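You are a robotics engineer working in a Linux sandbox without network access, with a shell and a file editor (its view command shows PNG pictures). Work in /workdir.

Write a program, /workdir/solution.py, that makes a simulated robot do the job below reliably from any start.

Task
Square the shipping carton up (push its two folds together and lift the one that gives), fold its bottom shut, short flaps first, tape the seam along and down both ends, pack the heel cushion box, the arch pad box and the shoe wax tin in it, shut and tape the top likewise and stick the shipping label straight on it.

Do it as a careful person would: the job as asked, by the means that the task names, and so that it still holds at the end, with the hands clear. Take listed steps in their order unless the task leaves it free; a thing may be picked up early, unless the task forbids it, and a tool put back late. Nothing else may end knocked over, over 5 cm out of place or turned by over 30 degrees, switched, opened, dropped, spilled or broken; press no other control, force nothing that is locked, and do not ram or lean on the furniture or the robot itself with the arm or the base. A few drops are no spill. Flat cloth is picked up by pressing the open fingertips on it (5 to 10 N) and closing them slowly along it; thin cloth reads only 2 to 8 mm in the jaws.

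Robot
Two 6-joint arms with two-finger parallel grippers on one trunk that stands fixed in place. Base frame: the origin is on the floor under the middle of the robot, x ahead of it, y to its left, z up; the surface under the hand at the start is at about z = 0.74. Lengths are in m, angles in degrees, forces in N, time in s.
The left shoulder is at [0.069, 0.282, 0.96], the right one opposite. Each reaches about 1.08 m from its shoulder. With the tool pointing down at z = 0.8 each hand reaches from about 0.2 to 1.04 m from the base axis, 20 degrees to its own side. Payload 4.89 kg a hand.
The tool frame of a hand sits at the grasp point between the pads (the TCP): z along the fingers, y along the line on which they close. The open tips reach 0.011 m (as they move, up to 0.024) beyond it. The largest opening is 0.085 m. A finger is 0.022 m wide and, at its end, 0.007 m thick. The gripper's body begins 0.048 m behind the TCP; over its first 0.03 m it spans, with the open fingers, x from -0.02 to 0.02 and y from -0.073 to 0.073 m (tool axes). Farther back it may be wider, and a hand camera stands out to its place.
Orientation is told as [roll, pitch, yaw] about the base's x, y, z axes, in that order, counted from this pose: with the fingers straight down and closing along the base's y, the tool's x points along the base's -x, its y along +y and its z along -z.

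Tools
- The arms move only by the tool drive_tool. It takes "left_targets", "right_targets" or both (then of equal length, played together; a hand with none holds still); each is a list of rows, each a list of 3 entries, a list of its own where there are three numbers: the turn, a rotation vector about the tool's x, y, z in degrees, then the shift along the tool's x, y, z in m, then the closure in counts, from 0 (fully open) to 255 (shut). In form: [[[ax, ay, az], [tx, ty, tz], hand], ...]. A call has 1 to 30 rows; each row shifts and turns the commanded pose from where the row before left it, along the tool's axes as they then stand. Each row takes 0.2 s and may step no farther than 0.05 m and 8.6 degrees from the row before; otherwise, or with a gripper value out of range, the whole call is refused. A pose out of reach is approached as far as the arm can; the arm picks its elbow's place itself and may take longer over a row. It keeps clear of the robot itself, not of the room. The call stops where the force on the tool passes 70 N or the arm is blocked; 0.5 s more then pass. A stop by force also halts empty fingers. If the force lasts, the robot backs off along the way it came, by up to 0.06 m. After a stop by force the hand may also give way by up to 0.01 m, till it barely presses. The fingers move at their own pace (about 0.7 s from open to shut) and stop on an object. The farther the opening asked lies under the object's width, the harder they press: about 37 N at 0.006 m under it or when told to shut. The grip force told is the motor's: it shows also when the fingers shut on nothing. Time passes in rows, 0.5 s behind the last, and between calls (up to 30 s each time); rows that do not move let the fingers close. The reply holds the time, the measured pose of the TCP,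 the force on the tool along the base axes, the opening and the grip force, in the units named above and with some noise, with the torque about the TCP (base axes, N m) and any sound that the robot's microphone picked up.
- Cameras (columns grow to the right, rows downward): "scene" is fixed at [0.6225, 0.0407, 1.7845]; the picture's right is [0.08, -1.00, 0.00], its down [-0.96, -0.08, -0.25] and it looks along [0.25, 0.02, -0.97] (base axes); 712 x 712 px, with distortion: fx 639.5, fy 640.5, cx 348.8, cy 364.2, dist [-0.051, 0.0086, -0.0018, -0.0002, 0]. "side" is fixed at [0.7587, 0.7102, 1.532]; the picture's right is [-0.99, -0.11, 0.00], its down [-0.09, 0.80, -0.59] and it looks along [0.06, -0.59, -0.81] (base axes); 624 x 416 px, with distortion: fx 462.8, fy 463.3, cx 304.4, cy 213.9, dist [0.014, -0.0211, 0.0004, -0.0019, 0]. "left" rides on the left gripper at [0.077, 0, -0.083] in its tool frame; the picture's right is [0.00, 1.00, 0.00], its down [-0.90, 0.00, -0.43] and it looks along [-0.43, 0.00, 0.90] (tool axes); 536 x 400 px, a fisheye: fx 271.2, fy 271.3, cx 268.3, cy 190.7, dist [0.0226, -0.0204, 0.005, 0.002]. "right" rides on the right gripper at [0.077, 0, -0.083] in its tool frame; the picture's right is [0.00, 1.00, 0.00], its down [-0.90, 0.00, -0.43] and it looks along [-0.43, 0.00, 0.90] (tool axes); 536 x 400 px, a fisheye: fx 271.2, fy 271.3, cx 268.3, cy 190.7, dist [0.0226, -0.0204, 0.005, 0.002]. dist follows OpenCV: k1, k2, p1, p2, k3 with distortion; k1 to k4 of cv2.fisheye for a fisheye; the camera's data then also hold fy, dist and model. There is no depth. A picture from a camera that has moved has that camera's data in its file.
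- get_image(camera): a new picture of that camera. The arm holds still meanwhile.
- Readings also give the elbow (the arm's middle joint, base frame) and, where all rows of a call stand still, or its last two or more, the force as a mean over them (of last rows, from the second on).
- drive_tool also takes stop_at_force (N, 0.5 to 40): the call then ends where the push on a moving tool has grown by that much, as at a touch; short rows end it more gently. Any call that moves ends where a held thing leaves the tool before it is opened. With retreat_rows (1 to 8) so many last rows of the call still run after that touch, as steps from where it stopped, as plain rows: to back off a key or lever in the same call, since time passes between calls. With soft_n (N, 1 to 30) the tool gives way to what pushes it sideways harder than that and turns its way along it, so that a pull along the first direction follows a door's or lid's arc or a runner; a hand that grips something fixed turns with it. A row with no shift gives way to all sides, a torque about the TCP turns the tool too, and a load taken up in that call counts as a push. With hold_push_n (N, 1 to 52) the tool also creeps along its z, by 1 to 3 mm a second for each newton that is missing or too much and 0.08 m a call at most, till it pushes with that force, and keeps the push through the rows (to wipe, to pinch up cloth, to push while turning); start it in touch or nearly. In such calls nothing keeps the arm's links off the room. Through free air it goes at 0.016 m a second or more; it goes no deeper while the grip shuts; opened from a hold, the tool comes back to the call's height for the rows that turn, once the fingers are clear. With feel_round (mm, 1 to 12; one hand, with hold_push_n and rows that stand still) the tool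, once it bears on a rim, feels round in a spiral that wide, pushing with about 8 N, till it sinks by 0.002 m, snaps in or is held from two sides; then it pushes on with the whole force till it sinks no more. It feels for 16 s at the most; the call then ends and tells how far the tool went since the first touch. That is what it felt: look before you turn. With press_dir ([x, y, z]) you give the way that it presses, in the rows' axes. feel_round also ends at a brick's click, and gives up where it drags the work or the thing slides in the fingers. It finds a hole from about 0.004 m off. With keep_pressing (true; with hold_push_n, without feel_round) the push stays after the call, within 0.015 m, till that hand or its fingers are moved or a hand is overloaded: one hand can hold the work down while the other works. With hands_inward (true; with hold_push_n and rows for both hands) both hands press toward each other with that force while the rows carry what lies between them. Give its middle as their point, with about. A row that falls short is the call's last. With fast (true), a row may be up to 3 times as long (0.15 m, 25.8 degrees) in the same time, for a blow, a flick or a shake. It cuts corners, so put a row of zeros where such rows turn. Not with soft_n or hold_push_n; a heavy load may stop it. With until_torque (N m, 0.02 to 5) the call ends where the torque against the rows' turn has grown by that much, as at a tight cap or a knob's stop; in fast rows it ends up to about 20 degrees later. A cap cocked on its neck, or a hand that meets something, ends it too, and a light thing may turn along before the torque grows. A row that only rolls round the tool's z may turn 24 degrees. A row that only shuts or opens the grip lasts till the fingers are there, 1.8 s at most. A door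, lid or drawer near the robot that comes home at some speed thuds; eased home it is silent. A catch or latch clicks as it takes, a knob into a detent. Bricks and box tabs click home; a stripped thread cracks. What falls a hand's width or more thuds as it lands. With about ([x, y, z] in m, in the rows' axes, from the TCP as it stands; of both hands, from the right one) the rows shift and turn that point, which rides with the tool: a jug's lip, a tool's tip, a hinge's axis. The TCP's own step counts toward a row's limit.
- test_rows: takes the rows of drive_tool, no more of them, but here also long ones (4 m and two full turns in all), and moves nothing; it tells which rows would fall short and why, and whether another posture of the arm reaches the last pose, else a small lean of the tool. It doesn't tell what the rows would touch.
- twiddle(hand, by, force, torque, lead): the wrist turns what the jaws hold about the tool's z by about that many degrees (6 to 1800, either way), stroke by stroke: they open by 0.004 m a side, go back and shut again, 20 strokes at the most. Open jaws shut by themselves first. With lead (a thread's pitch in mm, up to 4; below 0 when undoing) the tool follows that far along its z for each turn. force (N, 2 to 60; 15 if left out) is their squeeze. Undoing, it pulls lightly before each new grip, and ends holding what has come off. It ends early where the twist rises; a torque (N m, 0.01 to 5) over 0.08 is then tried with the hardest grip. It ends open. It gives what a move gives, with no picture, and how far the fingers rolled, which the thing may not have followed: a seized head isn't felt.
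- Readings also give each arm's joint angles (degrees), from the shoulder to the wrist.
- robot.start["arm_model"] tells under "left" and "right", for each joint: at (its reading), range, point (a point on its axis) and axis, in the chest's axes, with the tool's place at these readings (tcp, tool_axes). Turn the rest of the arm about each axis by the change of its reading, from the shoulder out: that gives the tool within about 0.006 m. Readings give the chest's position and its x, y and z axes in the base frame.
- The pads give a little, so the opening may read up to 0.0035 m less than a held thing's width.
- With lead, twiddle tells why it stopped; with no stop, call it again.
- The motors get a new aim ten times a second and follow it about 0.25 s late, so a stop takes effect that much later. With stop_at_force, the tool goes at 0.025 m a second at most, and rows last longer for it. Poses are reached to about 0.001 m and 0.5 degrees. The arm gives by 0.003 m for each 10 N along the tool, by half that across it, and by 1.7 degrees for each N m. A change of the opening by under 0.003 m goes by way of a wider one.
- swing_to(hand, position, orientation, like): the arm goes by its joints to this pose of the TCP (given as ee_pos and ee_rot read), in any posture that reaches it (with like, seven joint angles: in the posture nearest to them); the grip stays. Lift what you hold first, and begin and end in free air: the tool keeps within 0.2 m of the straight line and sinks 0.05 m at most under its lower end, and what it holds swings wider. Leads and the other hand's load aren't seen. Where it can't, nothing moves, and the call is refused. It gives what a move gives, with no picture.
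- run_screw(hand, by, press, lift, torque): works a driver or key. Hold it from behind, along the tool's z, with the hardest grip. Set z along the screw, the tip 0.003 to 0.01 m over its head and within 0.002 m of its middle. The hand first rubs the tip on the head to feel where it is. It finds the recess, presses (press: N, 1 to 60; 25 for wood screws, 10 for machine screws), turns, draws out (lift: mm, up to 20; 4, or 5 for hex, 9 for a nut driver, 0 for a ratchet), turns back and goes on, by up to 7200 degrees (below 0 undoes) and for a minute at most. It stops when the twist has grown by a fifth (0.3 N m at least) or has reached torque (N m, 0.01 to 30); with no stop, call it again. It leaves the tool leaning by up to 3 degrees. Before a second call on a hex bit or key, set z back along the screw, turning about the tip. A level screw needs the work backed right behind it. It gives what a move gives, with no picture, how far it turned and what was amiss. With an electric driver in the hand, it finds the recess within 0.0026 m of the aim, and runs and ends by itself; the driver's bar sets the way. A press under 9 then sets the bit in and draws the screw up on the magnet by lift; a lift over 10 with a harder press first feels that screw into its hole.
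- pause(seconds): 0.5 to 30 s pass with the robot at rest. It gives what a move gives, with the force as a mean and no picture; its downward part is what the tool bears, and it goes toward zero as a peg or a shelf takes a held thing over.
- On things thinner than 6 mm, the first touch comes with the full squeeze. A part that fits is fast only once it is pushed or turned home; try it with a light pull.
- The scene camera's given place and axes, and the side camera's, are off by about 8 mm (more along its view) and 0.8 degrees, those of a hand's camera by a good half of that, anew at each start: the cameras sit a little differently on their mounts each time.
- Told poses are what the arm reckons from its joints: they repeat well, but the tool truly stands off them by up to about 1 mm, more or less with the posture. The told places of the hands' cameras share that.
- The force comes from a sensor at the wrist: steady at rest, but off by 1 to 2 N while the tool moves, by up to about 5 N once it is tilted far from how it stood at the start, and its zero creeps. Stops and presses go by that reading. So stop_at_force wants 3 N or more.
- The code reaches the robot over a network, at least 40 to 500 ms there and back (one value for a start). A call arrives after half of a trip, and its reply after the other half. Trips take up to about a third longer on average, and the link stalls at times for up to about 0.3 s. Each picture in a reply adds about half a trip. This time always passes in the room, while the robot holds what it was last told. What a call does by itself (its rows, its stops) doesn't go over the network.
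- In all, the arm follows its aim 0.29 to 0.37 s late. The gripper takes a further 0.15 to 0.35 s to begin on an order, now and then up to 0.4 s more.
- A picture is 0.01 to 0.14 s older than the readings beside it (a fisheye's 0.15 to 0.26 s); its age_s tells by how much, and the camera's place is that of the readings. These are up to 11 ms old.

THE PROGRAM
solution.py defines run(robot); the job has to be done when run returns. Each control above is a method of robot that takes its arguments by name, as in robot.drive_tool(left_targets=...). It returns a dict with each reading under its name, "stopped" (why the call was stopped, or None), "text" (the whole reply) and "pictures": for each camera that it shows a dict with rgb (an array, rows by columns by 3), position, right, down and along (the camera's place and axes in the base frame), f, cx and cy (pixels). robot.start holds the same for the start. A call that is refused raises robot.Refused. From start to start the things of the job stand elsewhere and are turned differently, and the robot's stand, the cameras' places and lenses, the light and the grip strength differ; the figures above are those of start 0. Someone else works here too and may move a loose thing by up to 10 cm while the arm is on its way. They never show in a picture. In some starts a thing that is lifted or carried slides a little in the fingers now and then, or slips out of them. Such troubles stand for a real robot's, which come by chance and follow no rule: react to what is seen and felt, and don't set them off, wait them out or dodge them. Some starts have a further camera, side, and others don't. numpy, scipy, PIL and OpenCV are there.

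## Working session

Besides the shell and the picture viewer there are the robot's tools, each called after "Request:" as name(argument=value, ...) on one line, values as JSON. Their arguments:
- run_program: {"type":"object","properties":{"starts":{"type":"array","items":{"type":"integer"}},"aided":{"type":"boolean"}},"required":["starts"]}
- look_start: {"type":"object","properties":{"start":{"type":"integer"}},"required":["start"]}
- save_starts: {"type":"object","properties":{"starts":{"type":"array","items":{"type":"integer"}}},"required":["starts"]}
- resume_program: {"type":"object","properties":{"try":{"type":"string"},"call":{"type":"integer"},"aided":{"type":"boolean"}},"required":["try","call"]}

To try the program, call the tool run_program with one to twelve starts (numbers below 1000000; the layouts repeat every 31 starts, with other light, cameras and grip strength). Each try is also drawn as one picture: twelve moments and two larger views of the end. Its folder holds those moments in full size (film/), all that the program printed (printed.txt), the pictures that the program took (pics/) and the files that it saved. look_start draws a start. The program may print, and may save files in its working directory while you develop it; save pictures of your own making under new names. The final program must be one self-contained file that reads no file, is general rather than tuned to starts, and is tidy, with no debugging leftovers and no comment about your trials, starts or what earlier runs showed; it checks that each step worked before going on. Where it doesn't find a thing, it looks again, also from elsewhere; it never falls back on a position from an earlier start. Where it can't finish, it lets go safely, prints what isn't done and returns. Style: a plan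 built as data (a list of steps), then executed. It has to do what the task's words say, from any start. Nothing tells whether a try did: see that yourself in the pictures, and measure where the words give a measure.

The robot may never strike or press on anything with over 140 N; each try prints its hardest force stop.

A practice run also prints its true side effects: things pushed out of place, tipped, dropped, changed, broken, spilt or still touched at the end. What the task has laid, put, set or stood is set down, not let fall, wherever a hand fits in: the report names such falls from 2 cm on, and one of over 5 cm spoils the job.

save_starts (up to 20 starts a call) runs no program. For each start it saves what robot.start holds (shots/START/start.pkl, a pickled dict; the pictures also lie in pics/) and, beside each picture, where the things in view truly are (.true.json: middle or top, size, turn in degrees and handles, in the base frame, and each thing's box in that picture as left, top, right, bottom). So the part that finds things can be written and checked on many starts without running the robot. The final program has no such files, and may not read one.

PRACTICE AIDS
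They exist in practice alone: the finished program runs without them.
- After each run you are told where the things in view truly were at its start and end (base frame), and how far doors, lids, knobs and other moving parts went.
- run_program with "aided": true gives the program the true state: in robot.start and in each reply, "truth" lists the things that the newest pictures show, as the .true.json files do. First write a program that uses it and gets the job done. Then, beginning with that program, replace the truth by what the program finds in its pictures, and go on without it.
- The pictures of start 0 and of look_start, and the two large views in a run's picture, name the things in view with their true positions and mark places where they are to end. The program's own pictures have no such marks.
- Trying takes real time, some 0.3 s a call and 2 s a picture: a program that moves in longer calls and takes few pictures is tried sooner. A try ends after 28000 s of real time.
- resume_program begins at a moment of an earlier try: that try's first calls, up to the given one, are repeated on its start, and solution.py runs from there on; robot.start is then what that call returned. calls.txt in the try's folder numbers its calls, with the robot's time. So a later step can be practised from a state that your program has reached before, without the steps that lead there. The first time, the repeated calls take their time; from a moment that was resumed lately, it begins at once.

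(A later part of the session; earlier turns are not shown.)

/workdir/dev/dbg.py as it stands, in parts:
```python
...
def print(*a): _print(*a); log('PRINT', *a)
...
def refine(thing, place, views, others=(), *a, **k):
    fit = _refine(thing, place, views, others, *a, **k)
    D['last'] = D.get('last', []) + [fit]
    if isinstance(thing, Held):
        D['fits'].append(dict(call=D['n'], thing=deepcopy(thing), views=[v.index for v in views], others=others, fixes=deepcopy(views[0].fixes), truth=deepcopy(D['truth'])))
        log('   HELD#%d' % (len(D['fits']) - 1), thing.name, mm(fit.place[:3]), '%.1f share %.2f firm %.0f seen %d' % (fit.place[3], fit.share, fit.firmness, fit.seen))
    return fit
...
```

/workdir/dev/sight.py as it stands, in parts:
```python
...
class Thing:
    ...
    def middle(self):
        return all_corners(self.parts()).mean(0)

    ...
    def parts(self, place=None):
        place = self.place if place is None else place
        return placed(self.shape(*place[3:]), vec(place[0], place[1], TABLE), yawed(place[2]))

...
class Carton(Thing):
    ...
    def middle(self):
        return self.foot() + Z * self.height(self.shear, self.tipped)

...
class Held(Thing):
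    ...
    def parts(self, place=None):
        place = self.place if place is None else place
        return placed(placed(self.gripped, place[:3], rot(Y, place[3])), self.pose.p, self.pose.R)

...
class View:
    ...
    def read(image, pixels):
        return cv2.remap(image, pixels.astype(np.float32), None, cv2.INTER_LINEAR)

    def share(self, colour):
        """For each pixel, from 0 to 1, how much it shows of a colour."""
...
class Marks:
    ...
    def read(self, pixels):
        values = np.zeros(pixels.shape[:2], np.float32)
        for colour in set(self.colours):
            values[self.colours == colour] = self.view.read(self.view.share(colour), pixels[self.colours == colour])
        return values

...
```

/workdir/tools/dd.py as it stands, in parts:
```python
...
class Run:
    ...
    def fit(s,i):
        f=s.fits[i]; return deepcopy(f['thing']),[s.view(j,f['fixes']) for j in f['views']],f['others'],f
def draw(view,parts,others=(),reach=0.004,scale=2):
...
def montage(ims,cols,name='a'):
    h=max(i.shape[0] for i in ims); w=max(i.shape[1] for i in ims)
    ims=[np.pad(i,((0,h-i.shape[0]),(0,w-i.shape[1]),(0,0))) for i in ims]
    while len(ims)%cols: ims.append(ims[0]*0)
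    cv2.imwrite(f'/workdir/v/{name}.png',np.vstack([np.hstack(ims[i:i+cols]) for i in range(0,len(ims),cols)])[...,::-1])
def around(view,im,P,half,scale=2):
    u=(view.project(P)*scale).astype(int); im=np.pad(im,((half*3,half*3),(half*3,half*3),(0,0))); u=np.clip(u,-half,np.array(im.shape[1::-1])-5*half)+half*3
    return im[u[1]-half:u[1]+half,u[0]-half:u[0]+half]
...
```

```bash
cd /workdir && cat dev/sight.py
```

```text
# ------------------------------------------------------------------ shapes

BOARD, LENGTH, WIDTH, FLAP = 0.0035, 0.22, 0.18, 0.09
SHORT_HINGE, LONG_HINGE = 0.047, 0.051
HALF_LENGTH, HALF_WIDTH, HALF_HEIGHT = LENGTH / 2 + BOARD, WIDTH / 2 + BOARD, LONG_HINGE + BOARD / 2
LYING, BOTTOM_UP, TURNED, TOP_UP = 0, 90, 180, 270
FLAPS_OPEN, SHORT_FOLDED, LONG_FOLDED, FLAPS_SHUT = FLAP_STATES = (0, 0), (72, 0), (85, 50), (90, 90)
LABEL_LENGTH, LABEL_WIDTH, FEEDER_HEIGHT = 0.138, 0.092, 0.075
ORDER_BOARD = vec(0.15, 0.22, 0.009)
ROLL, HANDLE, GUN_HEIGHT = vec(-0.1063, 0.0623, 0), vec(-0.2324, 0.0346, 0), 0.029
SQUARE = np.array([[[-1, -1, z], [1, -1, z], [1, 1, z], [-1, 1, z]] for z in (-1, 1)]) / 2
ROUND = np.array([[[cosd(a), sind(a), z] for a in range(0, 360, 12)] for z in (-1, 1)]) / 2

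Part = namedtuple('Part', 'corners colour outlined', defaults=(None, True))


def block(centre, size, R=EYE, form=SQUARE):
    return centre + (form * size) @ R.T


def placed(parts, origin, R):
    return [part._replace(corners=origin + part.corners @ R.T) for part in parts]


def all_corners(parts):
    return np.vstack([part.corners.reshape(-1, 3) for part in parts])


def carton_parts(shear, bottom, top):
    """Walls and flaps round the carton's middle: x toward its top, y along it, z from front to back."""
    slant = vec(0, -cosd(shear), sind(shear))
    parts = []
    for sign in (-1, 1):
        for is_long, along, out, middle in ((0, slant, np.cross(slant, X), Y * LENGTH / 2), (1, Y, Z, slant * WIDTH / 2)):
            length, hinge = (LENGTH, LONG_HINGE) if is_long else (WIDTH, SHORT_HINGE)
            out, middle = sign * out, sign * (middle + out * BOARD / 2)
            parts.append(Part(block(middle, (2 * hinge, length + 0.002, BOARD), np.column_stack([X, along, out])), 'card'))
            for end, angles in ((-X, bottom), (X, top)):
                c, s = cosd(angles[is_long]), sind(angles[is_long])
                axes = np.column_stack([end * c - out * s, along, out * c + end * s])
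                centre = middle + end * hinge + axes[:, 0] * FLAP / 2
                parts.append(Part(block(centre, (FLAP, length - 0.005, BOARD), axes), 'card'))
    return parts


class Thing:
    """Something on the bench: place is x, y, yaw and whatever else its shape depends on."""
    spread, grain, least_share = (0.05, 0.05, 30), 0.008, 0.6
    turns = np.arange(-90, 90, 12)

    def __init__(self, name, *place):
        self.name, self.place = name, np.array(place or (0, 0, 0), float)
        self.elsewhere, self.dropped = [], False

    def foot(self):
        return vec(self.place[0], self.place[1], TABLE)

    def middle(self):
        return all_corners(self.parts()).mean(0)

    def axes(self):
        return yawed(self.place[2])

    def parts(self, place=None):
        place = self.place if place is None else place
        return placed(self.shape(*place[3:]), vec(place[0], place[1], TABLE), yawed(place[2]))

    def is_near(self, place, distance, angle):
        return np.linalg.norm(self.place[:2] - place[:2]) < distance and abs(wrap(self.place[2] - place[2])) < angle

    def other_shapes(self):
        """Its place with each other shape that it might have."""
        return []

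    def postures(self, place):
        """A place with each posture in which it may have come to rest there."""
        return [place]

    def shape_in_hand(self):
        return self.shape(*self.place[3:])

    def sidestep(self):
        """How the open fingers, once they are down beside it, move to where they grip it."""
        return np.zeros(3)


class Carton(Thing):
    """Its place goes on with the angle between its walls, those of its upper flaps, and how far it is tipped."""
    grain, least_share, turns = 0.012, 0.5, np.arange(-48, 49, 8)
    opened, bottom_shut = False, False

    shear = property(lambda self: self.place[3])
    flaps = property(lambda self: self.place[4:6])
    tipped = property(lambda self: self.place[6])

    @property
    def spread(self):
        return (0.05, 0.05, 30, 3 if self.bottom_shut else 15 * self.opened) + (15 * self.is_standing(),) * 2

    def is_standing(self):
        return self.tipped in (BOTTOM_UP, TOP_UP)

    def shape(self, shear, short, long, tipped):
        bottom = (short, long) if tipped == BOTTOM_UP else (90 * self.bottom_shut,) * 2
        top = (short, long) if tipped == TOP_UP else (0, 0)
        return placed(carton_parts(shear, bottom, top), Z * self.height(shear, tipped), rot(Y, tipped))

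    @staticmethod
    def height(shear, tipped):
        """How high the middle of its walls is over the bench."""
        return {BOTTOM_UP: LONG_HINGE + FLAP, TOP_UP: HALF_HEIGHT}.get(tipped, BOARD + WIDTH / 2 * sind(shear))

    def middle(self):
        return self.foot() + Z * self.height(self.shear, self.tipped)

    def front(self):
        """The middle of the wall on which it lies."""
        return self.foot() + self.axes()[:, 1] * WIDTH / 2 * cosd(self.shear)

    def sheared(self, shear):
        """Its place with the walls at another angle."""
        foot = self.front() - self.axes()[:, 1] * WIDTH / 2 * cosd(shear)
        return np.r_[foot[:2], self.place[2], shear, self.place[4:]]

    def top(self):
        """Origin and axes of its upper face as it stands: x along the seam, y across it."""
        return self.middle() + Z * HALF_HEIGHT, yawed(self.place[2] + 90)

    def other_shapes(self):
        if self.is_standing():
            return [np.r_[self.place[:4], flaps, self.tipped] for flaps in FLAP_STATES if np.abs(self.flaps - flaps).max() > 15]
        return [self.sheared(shear) for shear in range(5, 100, 15) if self.opened and not self.bottom_shut]


class Article(Thing):
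    """A box of the order; its place goes on with the height at which it stands and how far it has rolled over."""
    least_share, play, most_turn, righting = 0.45, (0.02, 0.003, 0.01, 15), 25, 0
    form, falls = SQUARE, ((0, 0), (0, 90))

    def __init__(self, name, size, colour):
        super().__init__(name, 0, 0, 0, ORDER_BOARD[2], 0)
        self.size, self.colour = np.array(size), 'printed ' + colour

    def extent(self, rolled):
        return np.abs(rot(X, rolled)) @ self.size

    def shape(self, lift, rolled):
        return [Part(block(Z * (lift + self.extent(rolled)[2] / 2), self.size, rot(X, rolled), self.form), self.colour)]

    def postures(self, place):
        return [np.r_[place[:2], place[2] + turn, place[3], rolled] for turn, rolled in self.falls] if self.dropped else [place]

    def grip_turns(self):
        return 90, 270


class Tin(Article):
    spread, turns = (0.05, 0.05), np.zeros(1)
    form, falls = ROUND, ((0, 0), (0, 180), *product(range(0, 180, 15), [90]))

    def shape(self, lift, rolled):
        label = Part(block(Z * (lift + self.size[2]), (0.046, 0.046, 0.0004), form=ROUND), 'white')
        return super().shape(lift, rolled) + ([] if rolled else [label])

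    def grip_turns(self):
        return super().grip_turns() if self.place[4] == 90 else range(0, 360, 15)


class OrderBoard(Thing):
    def shape(self):
        return [Part(block(Z * ORDER_BOARD[2] / 2, ORDER_BOARD), 'card')]


class Gun(Thing):
    """The tape gun on its side, placed by its roller: x toward its nose, y toward its blade."""
    turns, play, most_turn, righting = np.arange(-180, 180, 9), (0.01, 0.001, 0.001, 20), 8, 30

    def shape(self):
        return placed([Part(block(ROLL + 0.0266 * Z, (0.0726, 0.0726, 0.0004), form=ROUND), 'red'),
                       Part(block(HANDLE, (0.126, 0.0197, 0.0234)), 'red'),
                       Part(block(ROLL, (0.104, 0.104, 0.051), form=ROUND), None, False),
                       Part(block(vec(-0.02, 0.01, 0), (0.064, 0.044, 0.058)), None, False)], Z * GUN_HEIGHT, EYE)

    def shape_in_hand(self):
        return self.shape()[:1]

    def sidestep(self):
        """The fingers come up against the roll, which keeps the gun from tipping between them."""
        return self.axes()[:, 0] * 0.009


class Label(Thing):
    """The shipping label; its place goes on with the height at which it lies."""
    turns = np.arange(-60, 61, 10)

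    def shape(self, height):
        return [Part(block(Z * height, (LABEL_LENGTH, LABEL_WIDTH, 0.0004)), 'white')]


class Feeder(Label):
    """The label feeder, placed by the label that it holds out."""

    def shape(self, height):
        body = block(vec(0.014, 0, height / 2 - 0.0005), (0.118, 0.12, height - 0.001))
        return super().shape(height) + [Part(body, None, False)]


class Held(Thing):
    """A thing in a hand; its place is how far it has slid along the tool's axes and turned between the pads."""

    def __init__(self, thing, grasp, balls):
        super().__init__(thing.name, 0, 0, 0, 0)
        self.thing, self.pose, self.balls = thing, grasp, moved_balls(balls, *grasp.inverse())
        self.gripped, self.spread = placed(thing.shape_in_hand(), *grasp.inverse()), thing.play

    def load(self):
        """The room that it takes up, as balls in the tool frame."""
        return moved_balls(self.balls, self.place[:3], rot(Y, self.place[3]))

    def parts(self, place=None):
        place = self.place if place is None else place
        return placed(placed(self.gripped, place[:3], rot(Y, place[3])), self.pose.p, self.pose.R)

    def other_shapes(self):
        return [vec(0, 0, 0, turn) for turn in (-25, 25, -50, 50)]

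    def carrying(self, pose):
        """The hand's pose that brings the thing to where this pose would, had it not slid."""
        R = pose.R @ rot(Y, -np.clip(self.place[3], -self.thing.righting, self.thing.righting))
        return Pose(pose.p - R @ (self.place[:3] * (1, 0, 1)), R, pose.o)


# ------------------------------------------------------------------ vision

COLOURS = {'card': (1, 0.5, 0, -0.12, 0.3), 'red': (1, -0.4, 0, 0.05, 0.55), 'yellow': (-0.3, 1, 0, 0.47, 0.77),
           'blue': (-0.3, -1, 0, -0.15, 0.25), 'white': (0, -1, 1, -0.2, 0.3)}
MAT_TONE = vec(-0.3, 0.25, 0)
EDGE_BLEED = defaultdict(lambda: 0.55, {'printed red': -1.3})
CAMERA_SLACK = {'scene': (0.008, 0.8), 'left': (0.005, 0.5), 'right': (0.005, 0.5)}


def ramp(value, low, high):
    return np.clip((value - low) / (high - low), 0, 1)


def faces(corners):
    """Outward normals of a prism's sides, floor and lid, and a point of each."""
    low, high = corners
    edges = np.roll(low, -1, 0) - low
    lid = np.cross(edges[0], edges[1])
    normals, points = np.vstack([np.cross(edges, high[0] - low[0]), lid, lid]), np.vstack([low, low[0], high[0]])
    return normals * np.sign(((points - corners.mean((0, 1))) * normals).sum(1))[:, None], points


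def ray_depths(eye, rays, corners):
    """How far each ray goes before it meets a prism."""
    normals, points = faces(corners)
    closing = rays @ normals.T
    depth = ((points - eye) * normals).sum(1) / np.where(closing == 0, 1e-30, closing)
    enter, leave = np.where(closing < 0, depth, 0).max(1), np.where(closing < 0, np.inf, depth).min(1)
    return np.where(enter < leave, enter, np.inf)


class View:
    """A picture, its camera, and a mask of where the arms leave it free."""

    def __init__(self, name, picture, arms, fixes, mats):
        self.name, self.fixes, self.maps = name, fixes, {}
        self.told = np.array(picture['position']), np.array([picture[k] for k in ('right', 'down', 'along')])
        self.focus, self.centre = vec(picture['f'], picture.get('fy', picture['f'])), vec(picture['cx'], picture['cy'])
        self.fisheye = picture.get('model') == 'fisheye'
        self.dist = np.r_[picture.get('dist', []), np.zeros(5)]
        logs = np.log(cv2.GaussianBlur(np.asarray(picture['rgb'], np.float32), (0, 0), 0.8) + 4)
        self.tone = logs @ np.array([[1, 0, 0], [-1, 1, 1], [0, -1, 0]], np.float32)
        self.free = self.mask(arms)
        if name not in mats:
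            mats[name] = self.mat_tone()
        self.tone += (MAT_TONE - mats[name]).astype(np.float32)

    def pose(self, fix=None):
        fix = self.fixes[self.name] if fix is None else fix
        position, axes = self.told
        return position + fix[:3] @ axes, Rotation.from_rotvec(fix[3:], degrees=True).as_matrix() @ axes

    def project(self, points, fix=None):
        position, axes = self.pose(fix)
        x, y, z = np.moveaxis((points - position) @ axes.T, -1, 0)
        k = self.dist
        if self.fisheye:
            r = np.hypot(x, y) + 1e-12
            a = np.arctan2(r, z)
            b = np.minimum(a * a, 1.8)
            scale = a * (1 + b * (k[0] + b * (k[1] + b * (k[2] + b * k[3])))) / r
            flat = x * scale, y * scale
        else:
            x, y = x / np.maximum(z, 1e-3), y / np.maximum(z, 1e-3)
            b = np.minimum(x * x + y * y, 1)
            scale = 1 + b * (k[0] + b * (k[1] + b * k[4]))
            flat = x * scale + 2 * k[2] * x * y + k[3] * (b + 2 * x * x), y * scale + k[2] * (b + 2 * y * y) + 2 * k[3] * x * y
        return np.stack(flat, -1) * self.focus + self.centre

    def mask(self, arms):
        free = np.zeros(self.tone.shape[:2], np.uint8)
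        cv2.circle(free, tuple(self.centre.astype(int)), int(self.focus[0] * (1.03 if self.fisheye else 2)), 1, -1)
        free[:3], free[-3:], free[:, :3], free[:, -3:] = 0, 0, 0, 0
        eye, axes = self.pose()
        rays = arms[:, :3] - eye
        distance = np.linalg.norm(rays, axis=1)
        ahead = (rays @ axes[2] > 0.3 * distance) & (distance > arms[:, 3] + 0.015)
        rays, radius = rays[ahead] / distance[ahead, None], ((arms[:, 3] + 0.004) / distance + 0.008)[ahead]
        across = np.cross(rays, axes[0])
        rims = rays[:, None] + 2 * radius[:, None, None] * (ROUND[0, ::3, :2] @ np.stack([across, np.cross(rays, across)], 1))
        for rim in self.project(eye + rims):
            cv2.fillConvexPoly(free, rim.clip(-5000, 5000).astype(np.int32), 0)
        return free.astype(np.float32)

    def mat_tone(self):
        """The colour of the green bench mat, which serves as the white balance."""
        grid = np.stack(np.meshgrid(np.arange(0.62, 1.0, 0.01), np.arange(-0.55, 0.6, 0.01), TABLE), -1).reshape(-1, 1, 3)
        pixels = self.project(grid)
        tones = self.read(self.tone, pixels)[self.read(self.free, pixels) > 0.5]
        tones = tones[(tones[:, 1] > np.median(tones[:, 1]) - 0.25) & (tones[:, 2] > np.median(tones[:, 2]) - 0.8)]
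        return np.median(tones[tones[:, 0] < np.percentile(tones[:, 0], 40)], axis=0)

    @staticmethod
    def read(image, pixels):
        return cv2.remap(image, pixels.astype(np.float32), None, cv2.INTER_LINEAR)

    def share(self, colour):
        """For each pixel, from 0 to 1, how much it shows of a colour."""
        if colour not in self.maps and colour.startswith('printed '):
            ground = self.share(colour.split()[1])
            near = cv2.dilate(cv2.blur(ground, (3, 3)), cv2.getStructuringElement(cv2.MORPH_ELLIPSE, (25, 25)))
            both = np.maximum(ground, self.share('white') * ramp(near, 0.2, 0.6))
            self.maps[colour] = cv2.morphologyEx(both, cv2.MORPH_CLOSE, np.ones((3, 3), np.uint8))
        elif colour not in self.maps:
            *weights, low, high = COLOURS[colour]
            lit = ramp(self.tone[..., 2] + np.maximum(self.tone[..., 0], 0)
                       + np.maximum(-self.tone[..., 1], 0), -1.3, -0.9)
            self.maps[colour] = (ramp(self.tone @ np.array(weights), low, high) * lit).astype(np.float32)
        return self.maps[colour]

    def tape_contrast(self, points, normal):
        """How much more amber the inner two of four points on a face are than the outer two; None if they aren't seen."""
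        pixels = self.project(points[None])
        if unit(self.pose()[0] - points[1]) @ normal < 0.25 or self.read(self.free, pixels).min() < 0.5:
            return None
        amber = self.read(cv2.blur(self.tone[..., 1], (3, 3)), pixels)[0]
        return amber[1:3].min() - amber[::3].mean()

    def outline(self, parts, others=(), spacing=0.008):
        """Points where a shape stands out against its background, as shares between two of its corners."""
        eye, rows, first = self.pose()[0], [], 0
        for index, part in enumerate(parts):
            n = part.corners.shape[1]
            if part.outlined:
                normals, points = faces(part.corners)
                front, flat = ((eye - points) * normals).sum(1) > 0, part.corners.reshape(-1, 3)
                for i in range(n):
                    j = (i + 1) % n
                    for a, b, face in ((i, j, n), (n + i, n + j, n + 1), (j, n + j, j)):
                        count = int(np.linalg.norm(flat[a] - flat[b]) / spacing + 0.6) if front[i] != front[face] else 0
                        rows += [(first + a, first + b, (c + 0.5) / count, index) for c in range(count)]
            first += 2 * n
        marks = Marks(self, np.array(rows).reshape(-1, 4), parts)
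        colours = np.array([str(part.colour) for part in parts])
        keep = np.ones(len(rows), bool)
        for offset in (0.5, 3):
            rays = marks.points + marks.outward * (offset * marks.pixel)[:, None] - eye
            for part in parts:
                depth = ray_depths(eye, rays, part.corners)
                keep &= (depth == np.inf) | ((depth > 0.97) & (colours[marks.part] != str(part.colour)))
            for part in others:
                keep &= ray_depths(eye, rays, part.corners) > 0.97
        return Marks(self, marks.rows[keep], parts)


class Marks:
    """Outline points of a shape in one view, and where the picture shows an edge near each."""

    def __init__(self, view, rows, parts):
        self.view, self.rows, self.part = view, rows, rows[:, 3].astype(int)
        self.colours = np.array([str(part.colour) for part in parts])[self.part]
        corners = all_corners(parts)
        self.points = self.at(corners)
        rays = self.points - view.pose()[0]
        self.pixel = np.linalg.norm(rays, axis=1) / view.focus[0]
        self.along = corners[rows[:, 1].astype(int)] - self.points
        outward = np.cross(self.along, rays)
        middles = np.array([part.corners.mean((0, 1)) for part in parts])[self.part]
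        side = np.sign(((self.points - middles) * outward).sum(1))
        self.outward = outward * (side / np.linalg.norm(outward, axis=1))[:, None]

    def at(self, corners):
        a, b = corners[self.rows[:, 0].astype(int)], corners[self.rows[:, 1].astype(int)]
        return a + (b - a) * self.rows[:, 2:3]

    def read(self, pixels):
        values = np.zeros(pixels.shape[:2], np.float32)
        for colour in set(self.colours):
            values[self.colours == colour] = self.view.read(self.view.share(colour), pixels[self.colours == colour])
        return values

    def measure(self, reach):
        """Looks for the edge within reach of each point."""
        view, count = self.view, len(self.rows)
        start = view.project(self.points)
        tangent = view.project(self.points + 0.01 * self.along) - start
        tangent /= np.linalg.norm(tangent, axis=1)[:, None] + 1e-12
        self.normal = tangent[:, ::-1] * (1, -1)
        self.normal *= np.sign(((view.project(self.points + 0.001 * self.outward) - start) * self.normal).sum(1))[:, None]
        steps = np.clip(reach / self.pixel, 3, 40)[:, None] * np.linspace(-2, 2, 49)
        pixels = start[:, None] + steps[..., None] * self.normal[:, None]
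        profile = sum(self.read(pixels + shift * tangent[:, None]) for shift in (-1.5, 0, 1.5)) / 3
        sums = np.cumsum(profile, axis=1)
        middle = np.arange(12, 37)
        narrow, wide = ((2 * sums[:, middle] - sums[:, middle - w] - sums[:, middle + w] - profile[:, middle]
                         + profile[:, middle - w]) / w for w in (4, 11))
        best = np.argmax(np.minimum(narrow * 1.5, wide) * (1 - 0.3 * np.linspace(-1, 1, 25) ** 2) + 0.3 * narrow, axis=1)
        index = np.arange(count)
        near = (best + 12)[:, None] + np.arange(-9, 9)
        drop = np.maximum(profile[index[:, None], near] - profile[index[:, None], near + 1], 0) ** 1.5
        drop *= np.hanning(20)[1:-1]
        offset = ((steps[index[:, None], near] + steps[index[:, None], near + 1]) / 2 * drop).sum(1) / (drop.sum(1) + 1e-9)
        self.edge = start + (offset - [EDGE_BLEED[colour] for colour in self.colours])[:, None] * self.normal
        self.seen = view.read(view.free, pixels[:, 16:33:8]).min(1) > 0.5
        self.found = self.seen & (wide[index, best] > 0.25)
        return self

    def errors(self, corners, fix=None):
        """Distances in pixels between the shape's outline and the edges found."""
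        return ((self.view.project(self.at(corners), fix) - self.edge) * self.normal).sum(1)[self.found]


Fit = namedtuple('Fit', 'place share firmness seen')


def measured_marks(views, parts, others, reach):
    marks = [view.outline(parts, others) for view in views]
    return [m.measure(reach) for m in marks if len(m.rows)]


def refine(thing, place, views, others=(), rigid=False):
    """Fits a thing's outline to the pictures; tells how much of it agrees and how firmly that fixes the place."""
    spread = np.array(thing.spread[:3] if rigid else thing.spread, float)
    loose = np.flatnonzero(spread)
    start, offsets = np.array(place, float), np.zeros(len(loose))

    def moved(offsets):
        result = start.copy()
        result[loose] += offsets * spread[loose]
        return result

    for reach in (0.016, 0.008, 0.004):
        marks = measured_marks(views, thing.parts(moved(offsets)), others, reach)
        if sum(m.found.sum() for m in marks) < 8:
            return Fit(start, 0, 0, sum(m.seen.sum() for m in marks))

        def errors(offsets):
            corners = all_corners(thing.parts(moved(offsets)))
            return np.concatenate([m.errors(corners) for m in marks] + [offsets * reach * 400])

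        result = least_squares(errors, offsets, loss='soft_l1', f_scale=reach * 100, max_nfev=8, x_scale='jac')
        offsets = result.x.clip(-1.6, 1.6)
    place = moved(offsets)
    corners = all_corners(thing.parts(place))
    good = [np.abs(m.errors(corners)) < np.maximum(1.3, 0.0025 / m.pixel[m.found]) for m in marks]
    normals = np.vstack([m.outward[m.found][g] for m, g in zip(marks, good)])[:, :2]
    seen = sum(m.seen.sum() for m in marks)
    return Fit(place, len(normals) / seen, np.linalg.eigvalsh(normals.T @ normals)[0], seen)


def best_fit(fit, rivals, lead):
    """A fit, unless a rival agrees clearly better with the pictures."""
    return max([fit, *rivals], key=lambda one: one.share * one.seen / (one.seen + 10) + lead * (one is fit))


def search(thing, views, centre, extent, count=3):
    """The few places round a central one at which the pictures look most like the thing."""
    yaws = centre[2] + thing.turns
    xs, ys = (np.arange(c - e, c + e + 1e-6, thing.grain) for c, e in zip(centre, extent))
    shifts = np.stack(np.meshgrid(xs - centre[0], ys - centre[1], 0.0, indexing='ij'), -1).reshape(-1, 3)
    scores = np.zeros((len(yaws), len(shifts)))
    for score, yaw in zip(scores, yaws):
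        parts = thing.parts(np.r_[centre[:2], yaw, centre[3:]])
        for view in views:
            marks = view.outline(parts)
            if len(marks.rows):
                marks = Marks(view, marks.rows[::len(marks.rows) // 28 + 1], parts)
                inner, outer = (view.project((marks.points + side * thing.grain * marks.outward)[:, None] + shifts)
                                for side in (-0.8, 0.8))
                score += ((marks.read(inner) - marks.read(outer)) * view.read(view.free, outer)).mean(0)
    places = []
    for _ in range(count):
        i, j = np.unravel_index(scores.argmax(), scores.shape)
        places.append(np.r_[centre[:2] + shifts[j, :2], yaws[i], centre[3:]])
        scores[:, np.linalg.norm(shifts - shifts[j], axis=1) < 3 * thing.grain] = -1
    return places


def calibrate(sightings, fixes):
    """Finds how the cameras truly sit. A sighting is a model of the carton, some views of it and what else they show."""
    scale = np.array([np.repeat(CAMERA_SLACK[name], 3) for name in fixes])
    first = np.array([carton.place for carton, _, _ in sightings])

    def unpacked(state):
        offsets = np.pad(state[scale.size:].reshape(-1, 6) * (0.05, 0.05, 30, 5, 10, 10), ((0, 0), (0, 1)))
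        return dict(zip(fixes, state[:scale.size].reshape(-1, 6) * scale)), first + offsets

    def errors(state):
        trial, places = unpacked(state)
        corners = [all_corners(carton.parts(place)) for (carton, _, _), place in zip(sightings, places)]
        pixels = np.concatenate([m.errors(c, trial[m.view.name]) for c, some in zip(corners, marks) for m in some])
        return np.r_[pixels / (1 + (pixels / (300 * reach)) ** 2) ** 0.25, 2 * state]

    state = np.r_[(np.array(list(fixes.values())) / scale).ravel(), np.zeros(6 * len(sightings))]
    for reach in (0.02, 0.008, 0.004, 0.003):
        marks = [measured_marks(views, carton.parts(), others, reach) for carton, views, others in sightings]
        state = least_squares(errors, state, max_nfev=8, x_scale='jac').x
        trial, places = unpacked(state)
        fixes.update(trial)
        for (carton, _, _), place in zip(sightings, places):
            carton.place = place
```

```bash
cd /workdir && cat tools/dd.py && cat dev/dbg.py && grep -n "label fee" runs/048_start135/log.txt | head -30; ls runs/048_start135/pics | tail -30
```

```text
# helpers to replay the vision of a logged run: R=Run('029_start2'); R.view(i); R.fit(i)
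import pickle,io,sys,glob,os,time
from copy import deepcopy
exec(compile(''.join(open('/workdir/dev/%s.py'%n).read() for n in('core','sight','scene','job')),'solution.py','exec'))
np.set_printoptions(precision=1,suppress=True,linewidth=200)
def thaw(b):
    class U(pickle.Unpickler):
        def persistent_load(s,i): return None if i in('robot','reading','none') else globals()[i[4:]]
    return U(io.BytesIO(b)).load()
class Run:
    def __init__(s,name):
        s.name=name; s.dir='/workdir/runs/'+name; s.d=thaw(open(s.dir+'/dump.pkl','rb').read()); s.cache={}
        s.files=sorted((f for f in glob.glob(s.dir+'/pics/*.png') if '/000_' not in f),key=lambda f:int(os.path.basename(f).split('_')[0]))
        s.files=s.files[-len(s.d['views']):]; s.fits=s.d['fits']
    def index(s,call): return [i for i,v in enumerate(s.d['views']) if v['call']>=call][0]
    def rgb(s,i): return cv2.imread(s.files[i])[...,::-1].copy()
    def view(s,i,fixes):
        v=s.d['views'][i]; assert v['name'] in s.files[i],(v['name'],s.files[i])
        rgb=s.rgb(i); w=View(v['name'],dict(v['picture'],rgb=rgb),v['arms'].astype(float),fixes,dict(v['mats'])); w.rgb=rgb; return w
    def fit(s,i):
        f=s.fits[i]; return deepcopy(f['thing']),[s.view(j,f['fixes']) for j in f['views']],f['others'],f
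def draw(view,parts,others=(),reach=0.004,scale=2):
    im=cv2.resize(view.rgb,None,fx=scale,fy=scale,interpolation=cv2.INTER_CUBIC).astype(np.float32)
    im*=0.6+0.4*cv2.resize(view.free,im.shape[1::-1])[...,None]; im=im.clip(0,255).astype(np.uint8)
    for m in measured_marks([view],parts,others,reach) if parts else ():
        for p,e,f,s in zip(view.project(m.points),m.edge,m.found,m.seen):
            P=lambda q:(int((q[0]+.5)*scale*16-8),int((q[1]+.5)*scale*16-8))
            if abs(p).max()>3000: continue
            cv2.circle(im,P(p),20,(255,255,255) if f else (255,0,0) if s else (0,0,255),-1,cv2.LINE_AA,4)
            if f: cv2.circle(im,P(e),14,(255,0,255),-1,cv2.LINE_AA,4)
    return im
def montage(ims,cols,name='a'):
    h=max(i.shape[0] for i in ims); w=max(i.shape[1] for i in ims)
    ims=[np.pad(i,((0,h-i.shape[0]),(0,w-i.shape[1]),(0,0))) for i in ims]
    while len(ims)%cols: ims.append(ims[0]*0)
    cv2.imwrite(f'/workdir/v/{name}.png',np.vstack([np.hstack(ims[i:i+cols]) for i in range(0,len(ims),cols)])[...,::-1])
def around(view,im,P,half,scale=2):
    u=(view.project(P)*scale).astype(int); im=np.pad(im,((half*3,half*3),(half*3,half*3),(0,0))); u=np.clip(u,-half,np.array(im.shape[1::-1])-5*half)+half*3
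    return im[u[1]-half:u[1]+half,u[0]-half:u[0]+half]
def rectify(view,origin,u,v,ur,vr,res=0.0005):
    U,V=np.meshgrid(np.arange(*ur,res),np.arange(*vr,res)); P=origin+U[...,None]*u+V[...,None]*v
    im=cv2.remap(view.rgb,view.project(P).astype(np.float32),None,cv2.INTER_CUBIC)
    for t in np.arange(np.ceil(vr[0]*100),vr[1]*100): im[int((t/100-vr[0])/res),:8 if t%5 else 20]=(255,255,255)
    return im
def walls(R,i,which=(1,2)):
    th,views,others,f=R.fit(i); th.place=f['true'] if f['true'] is not None else f['result']; o,Q=th.top(); ims=[]
    for v,end in zip([views[k] for k in which],(1,-1)): ims.append(rectify(v,o+Q[:,0]*end*HALF_LENGTH,Q[:,1],-Z,(-0.07,0.07),(-0.02,0.125)))
    return ims+[rectify(views[which[0]],o,Q[:,1],Q[:,0],(-0.14,0.14),(-0.145,0.145),0.001)]


# ==== development harness (not part of the final program)
import sys, pickle, base64, zlib, time, traceback
from copy import deepcopy
_log = open('log.txt', 'w')
_print = print
def log(*a): _log.write(' '.join(str(v) for v in a) + '\n'); _log.flush()
def print(*a): _print(*a); log('PRINT', *a)
np.set_printoptions(precision=1, suppress=True, linewidth=200)
FALLBACK = False
RESUME = None
D = dict(n=0, truth={}, views=[], fits=[], states={})
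def mm(v): return ' '.join('%.1f' % (x * 1000) for x in v)
def nn(v, f='%.1f'): return ' '.join(f % x for x in v)
def caller():
    f = sys._getframe(2); tag = ''
    while f.f_code.co_name in ('play', 'move', 'travel', 'grip', 'roll', 'lay', 'approach', 'pause', 'shoot', 'find', 'bear_down', '<listcomp>', 'call', '_shoot'):
        if f.f_code.co_name in ('travel', 'grip', 'approach', 'find'): tag += '/' + f.f_code.co_name[:2]
        f = f.f_back
    return '%s:%d%s' % (f.f_code.co_name, f.f_lineno, tag)
class Spy:
    def __init__(s, robot): s.r = robot; s.start = robot.start; s.Refused = robot.Refused
    def __getattr__(s, name):
        def call(**kw):
            who = caller(); l = getattr(s.r, name)(**kw); D['n'] += 1
            if l.get('truth'):
                for t in l['truth']: D['truth'][t['name']] = t
                D['fresh'] = {t['name'] for t in l['truth']} | D.get('fresh', set())
            if name == 'get_image': return l
            D['fresh'] = set()
            hs = [h for h in HANDS if h + '_targets' in kw]
            if name == 'pause' and kw['seconds'] < 0.6: return l
            out = '%3d %5.1f %s[%d]' % (D['n'], l['t'], who, len(kw[hs[0] + '_targets']) if hs else 0)
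            for h in hs or HANDS:
                out += ' |%s %s F%s o%.1f' % (h[0], nn(np.array(l[h + '_ee_pos']) * 1000, '%.0f'), nn(l[h + '_contact_force']), l[h + '_opening'] * 1000)
            if who.startswith(('take', 'tape')) and 'right' in hs: out += ' T%s g%.0f' % (nn(l['right_ft_torque'], '%.2f'), l['right_grip_force'])
            if l.get('stopped'): out += ' STOP ' + str(l['stopped'])[8:60]
            for ln in l['text'].split('\n'):
                if 'heard' in ln or 'reach' in ln: out += ' ' + ln[:150]
            log(out)
            return l
        return call
def true_place(th):
    T = D['truth']
    if isinstance(th, Carton):
        g = lambda n: T.get('shipping carton ' + n)
        if 'shipping carton' not in D['fresh'] or not (g('back wall') and g('left wall') and g('right wall')): return None
        mid = (np.array(T['shipping carton']['centre']) + g('back wall')['centre']) / 2
        a = np.array(g('left wall')['centre']) - g('right wall')['centre']
        end = 'bottom' if th.tipped == BOTTOM_UP else 'top'
        fl = [np.mean([(g('%s %s flap' % (s, end)) or {'now': np.nan})['now'] for s in ss]) for ss in (('left', 'right'), ('front', 'back'))] if th.is_standing() else [0, 0]
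        return np.r_[mid[:2], np.degrees(np.arctan2(-a[0], a[1])), g('left wall')['now'], fl, th.tipped]
    name = {'tape gun': 'red tape gun', 'label feeder': 'shipping label', 'label': 'shipping label'}.get(th.name, th.name)
    if name not in D['fresh']: return None
    t = T[name]; c = np.array(t['centre']); y = t['yaw']
    if isinstance(th, Gun): c = c - yawed(y) @ vec(-0.1425, 0.0515, 0)
    if isinstance(th, Label): y += 90
    if isinstance(th, Feeder) and abs(c[2] - 0.815) > 0.003: return None
    y = th.place[2] + wrap(y - th.place[2], 180 if not isinstance(th, Gun) else 360)
    if isinstance(th, Tin): y = th.place[2]
    return np.r_[c[:2], y, th.place[3:]]
_settle = Rig.settle
def settle(self, hands):
    before = dict(self.aim); _settle(self, hands)
    for h in hands:
        if self.aim[h] is not before[h]: log('   SYNC', h, mm(self.aim[h].p - before[h].p), nn(turn_between(before[h].R, self.aim[h].R)))
Rig.settle = settle
def tell():
    o = []
    for n, t in D['truth'].items():
        if n not in D['fresh']: continue
        m = n.replace('shipping ', '').replace('carton ', '')
        if 'now' in t:
            if abs(t['now']) > 0.6 and 'back wall' not in m and 'right wall' not in m: o.append('%s=%.0f' % (''.join(w[0] for w in m.split()), t['now']))
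        elif n == 'shipping carton': o.append('z%.0f tilt%s' % (t['centre'][2] * 1000, t.get('tilt')))
    return ' '.join(sorted(o))
_View = View.__init__
def _view_init(self, name, picture, arms, fixes, mats):
    self.index = len(D['views'])
    D['views'].append(dict(name=name, call=D['n'], picture={k: v for k, v in picture.items() if k != 'rgb'}, arms=arms.astype(np.float32), mats=dict(mats)))
    _View(self, name, picture, arms, fixes, mats)
View.__init__ = _view_init
_refine = refine
def refine(thing, place, views, others=(), *a, **k):
    fit = _refine(thing, place, views, others, *a, **k)
    D['last'] = D.get('last', []) + [fit]
    if isinstance(thing, Held):
        D['fits'].append(dict(call=D['n'], thing=deepcopy(thing), views=[v.index for v in views], others=others, fixes=deepcopy(views[0].fixes), truth=deepcopy(D['truth'])))
        log('   HELD#%d' % (len(D['fits']) - 1), thing.name, mm(fit.place[:3]), '%.1f share %.2f firm %.0f seen %d' % (fit.place[3], fit.share, fit.firmness, fit.seen))
    return fit
_locate = Bench.locate
def locate(self, thing, views, *a, **k):
    D['last'] = []; before = thing.place.copy(); c0 = time.process_time()
    rec = dict(call=D['n'], thing=deepcopy(thing), views=[v.index for v in views], others=self.others(thing), fixes=deepcopy(self.fixes), args=(a, k))
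    ok = _locate(self, thing, views, *a, **k)
    tp = true_place(thing); rec.update(true=tp, result=thing.place.copy(), ok=ok); D['fits'].append(rec)
    fit = next((f for f in D['last'] if np.array_equal(f.place[:3], thing.place[:3])), None) or max(D['last'], key=lambda f: f.share)
    out = '   %s#%d %s %s %s | sh %.2f fm %.0f n %d fits %d cpu %.1f' % ('loc' if ok else 'NOTFOUND', len(D['fits']) - 1, thing.name[:9], mm(thing.place[:2]), nn(thing.place[2:] * ([1, 1000, 1][:len(thing.place) - 2] if len(thing.place) in (4, 5) else 1)), fit.share, fit.firmness, fit.seen, len(D['last']), time.process_time() - c0)
    bad = False
    if tp is not None:
        e = thing.place - tp; out += ' | err %s %s' % (mm(e[:2]), nn(e[2:6] if isinstance(thing, Carton) else e[2:3]))
        bad = np.linalg.norm(e[:2]) > 0.007 or abs(e[2]) > 4 or (isinstance(thing, Carton) and (abs(e[3]) > 6 or np.abs(e[4:6]).max() > 25))
        if isinstance(thing, Carton): out += ' ' + tell()
        if bad: out += ' BAD'
        if FALLBACK and (bad or (not ok and not k.get('region'))): thing.place = tp; ok = True; out += ' ->truth'
    if bad or not ok or isinstance(thing, Carton) or not any(thing is t for t in self.things) or np.linalg.norm(thing.place[:2] - before[:2]) > 0.003: log(out)
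    return ok
Bench.locate = locate
_contrast = View.tape_contrast
def _tc(self, points, normal):
    c = _contrast(self, points, normal); D.setdefault('tc', []).append('%s%s' % ('|' * (self.name == 'scene'), '-' if c is None else '%.0f' % (c * 100))); return c
View.tape_contrast = _tc
_require = require
def require(condition, complaint):
    _require(condition, complaint)
_choose = Rig.choose
def choose(self, options, stations, ignore=(), enough=0.02):
    o = _choose(self, options, stations, ignore, enough)
    if not isinstance(o, Pose) and self.leeway(stations(o), ignore) < 0.02: log('      choose', o if not isinstance(o, tuple) else [v for v in o if np.isscalar(v)], '%.3f' % self.leeway(stations(o), ignore))
    return o
Rig.choose = choose
class _P(pickle.Pickler):
    def persistent_id(s, o):
        if isinstance(o, Spy): return 'robot'
        if isinstance(o, View): return 'none'
        if isinstance(o, type) and globals().get(o.__name__) is o and o.__module__ == Job.__module__: return 'cls:' + o.__name__
        if isinstance(o, dict) and 'pictures' in o and 'left_ee_pos' in o: return 'reading'
def freeze(o):
    import io; b = io.BytesIO(); _P(b).dump(o); return b.getvalue()
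def thaw(b, robot=None):
    import io
    class U(pickle.Unpickler):
        def persistent_load(s, i): return None if i == 'none' else robot if i == 'robot' else robot and robot.start if i == 'reading' else globals()[i[4:]]
    return U(io.BytesIO(b)).load()
def dump():
    b = freeze({k: D[k] for k in ('views', 'fits', 'states')}); open('dump.pkl', 'wb').write(b)
def _watched(number, step):
    def action(job, *a):
        D['states'][D['n']] = (number, freeze(job)); dump()
        log('== step', number, step.title, 'after call', D['n'], 'rss', __import__('resource').getrusage(0).ru_maxrss >> 10)
        try: return step.action(job, *a)
        except Exception as e:
            log('FAILURE', e, [(f.name, f.lineno) for f in traceback.extract_tb(e.__traceback__)][1:]); raise
        finally:
            if D.get('tc'): log('   tape', ' '.join(D.pop('tc')))
    return step._replace(action=action)
PLAN = [_watched(i, s) for i, s in enumerate(PLAN)]
_run, _Job = run, Job.__init__
def run(robot):
    global PLAN
    spy = Spy(robot)
    if RESUME:
        D['n'], number, blob = pickle.loads(zlib.decompress(base64.b64decode(RESUME)))
        def init(self, robot):
            _Job(self, robot); self.__dict__.update(thaw(blob, spy).__dict__); Bench.calibrate = lambda self, views: None
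        Job.__init__ = init; PLAN = PLAN[number:]
    if globals().get('LAST_STEP'): PLAN = PLAN[:len(PLAN) - (STEPS - 1 - LAST_STEP)]
    try: _run(spy)
    except Exception: log(traceback.format_exc()); raise
    finally: dump()
STEPS = len(PLAN)
6:   loc#1 label fee 783.5 -285.5 2.2 75.0 | sh 1.00 fm 105 n 340 fits 3 cpu 1.5
274:   NOTFOUND#59 label fee 783.5 -285.5 2.2 75.0 | sh 0.48 fm 14 n 100 fits 4 cpu 0.4
275:FAILURE the label feeder is no longer where it was [('peel_label', 1755), ('approach', 1115)]
276:PRINT Trouble while trying to peel the label off the feeder: the label feeder is no longer where it was.
283:   NOTFOUND#62 label fee 784.8 -285.5 2.3 75.0 | sh 0.49 fm 14 n 100 fits 4 cpu 0.3
284:FAILURE the label feeder is no longer where it was [('peel_label', 1755), ('approach', 1115)]
285:PRINT Trouble while trying to peel the label off the feeder: the label feeder is no longer where it was.
291:   NOTFOUND#65 label fee 784.2 -285.3 2.3 75.0 | sh 0.47 fm 13 n 100 fits 4 cpu 0.4
292:FAILURE the label feeder is no longer where it was [('peel_label', 1755), ('approach', 1115)]
293:PRINT Trouble while trying to peel the label off the feeder: the label feeder is no longer where it was.
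299:   NOTFOUND#68 label fee 784.0 -285.2 2.3 75.0 | sh 0.51 fm 16 n 100 fits 4 cpu 0.4
300:FAILURE the label feeder is no longer where it was [('peel_label', 1755), ('approach', 1115)]
301:PRINT Trouble while trying to peel the label off the feeder: the label feeder is no longer where it was.
307:   NOTFOUND#71 label fee 784.9 -285.3 2.1 75.0 | sh 0.46 fm 13 n 100 fits 4 cpu 0.3
308:FAILURE the label feeder is no longer where it was [('peel_label', 1755), ('approach', 1115)]
309:PRINT Trouble while trying to peel the label off the feeder: the label feeder is no longer where it was.
316:   NOTFOUND#74 label fee 784.5 -285.5 2.3 75.0 | sh 0.50 fm 15 n 101 fits 4 cpu 0.4
317:FAILURE the label feeder is no longer where it was [('peel_label', 1755), ('approach', 1115)]
318:PRINT Trouble while trying to peel the label off the feeder: the label feeder is no longer where it was.
433_left.json
433_left.png
434_right.json
434_right.png
437_scene.json
437_scene.png
438_left.json
438_left.png
439_right.json
439_right.png
442_scene.json
442_scene.png
443_right.json
443_right.png
447_scene.json
447_scene.png
448_left.json
448_left.png
449_right.json
449_right.png
452_scene.json
452_scene.png
453_left.json
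453_left.png
454_right.json
454_right.png
457_scene.json
457_scene.png
458_right.json
458_right.png
```

```bash
cd /workdir && cat > /tmp/a1.py <<'EOF'
exec(open('/workdir/tools/dd.py').read())
R=Run('048_start135')
th,views,others,f=R.fit(59)
ims=[]
for v in views:
    im=draw(v,th.parts(),others,scale=2)
    ims.append(around(v,im,th.middle(),330) if v.name=='scene' else im[:800,200:860+200])
    s=(v.share('white')*255).astype(np.uint8); s=cv2.resize(s,None,fx=2,fy=2); s=np.dstack([s]*3)
    ims.append(around(v,s,th.middle(),330) if v.name=='scene' else s[:800,200:860+200])
    print(v.name, refine(th,th.place,[v],others,True))
montage(ims,2)
EOF
python3 /tmp/a1.py
```

```text
scene Fit(place=array([ 0.8, -0.3,  2.2,  0.1]), share=np.float64(0.9827586206896551), firmness=np.float64(22.79057966681056), seen=np.int64(58))
right Fit(place=array([ 0.8, -0.3,  1.8,  0.1]), share=np.float64(0.7906976744186046), firmness=np.float64(1.004483352643085), seen=np.int64(43))
```

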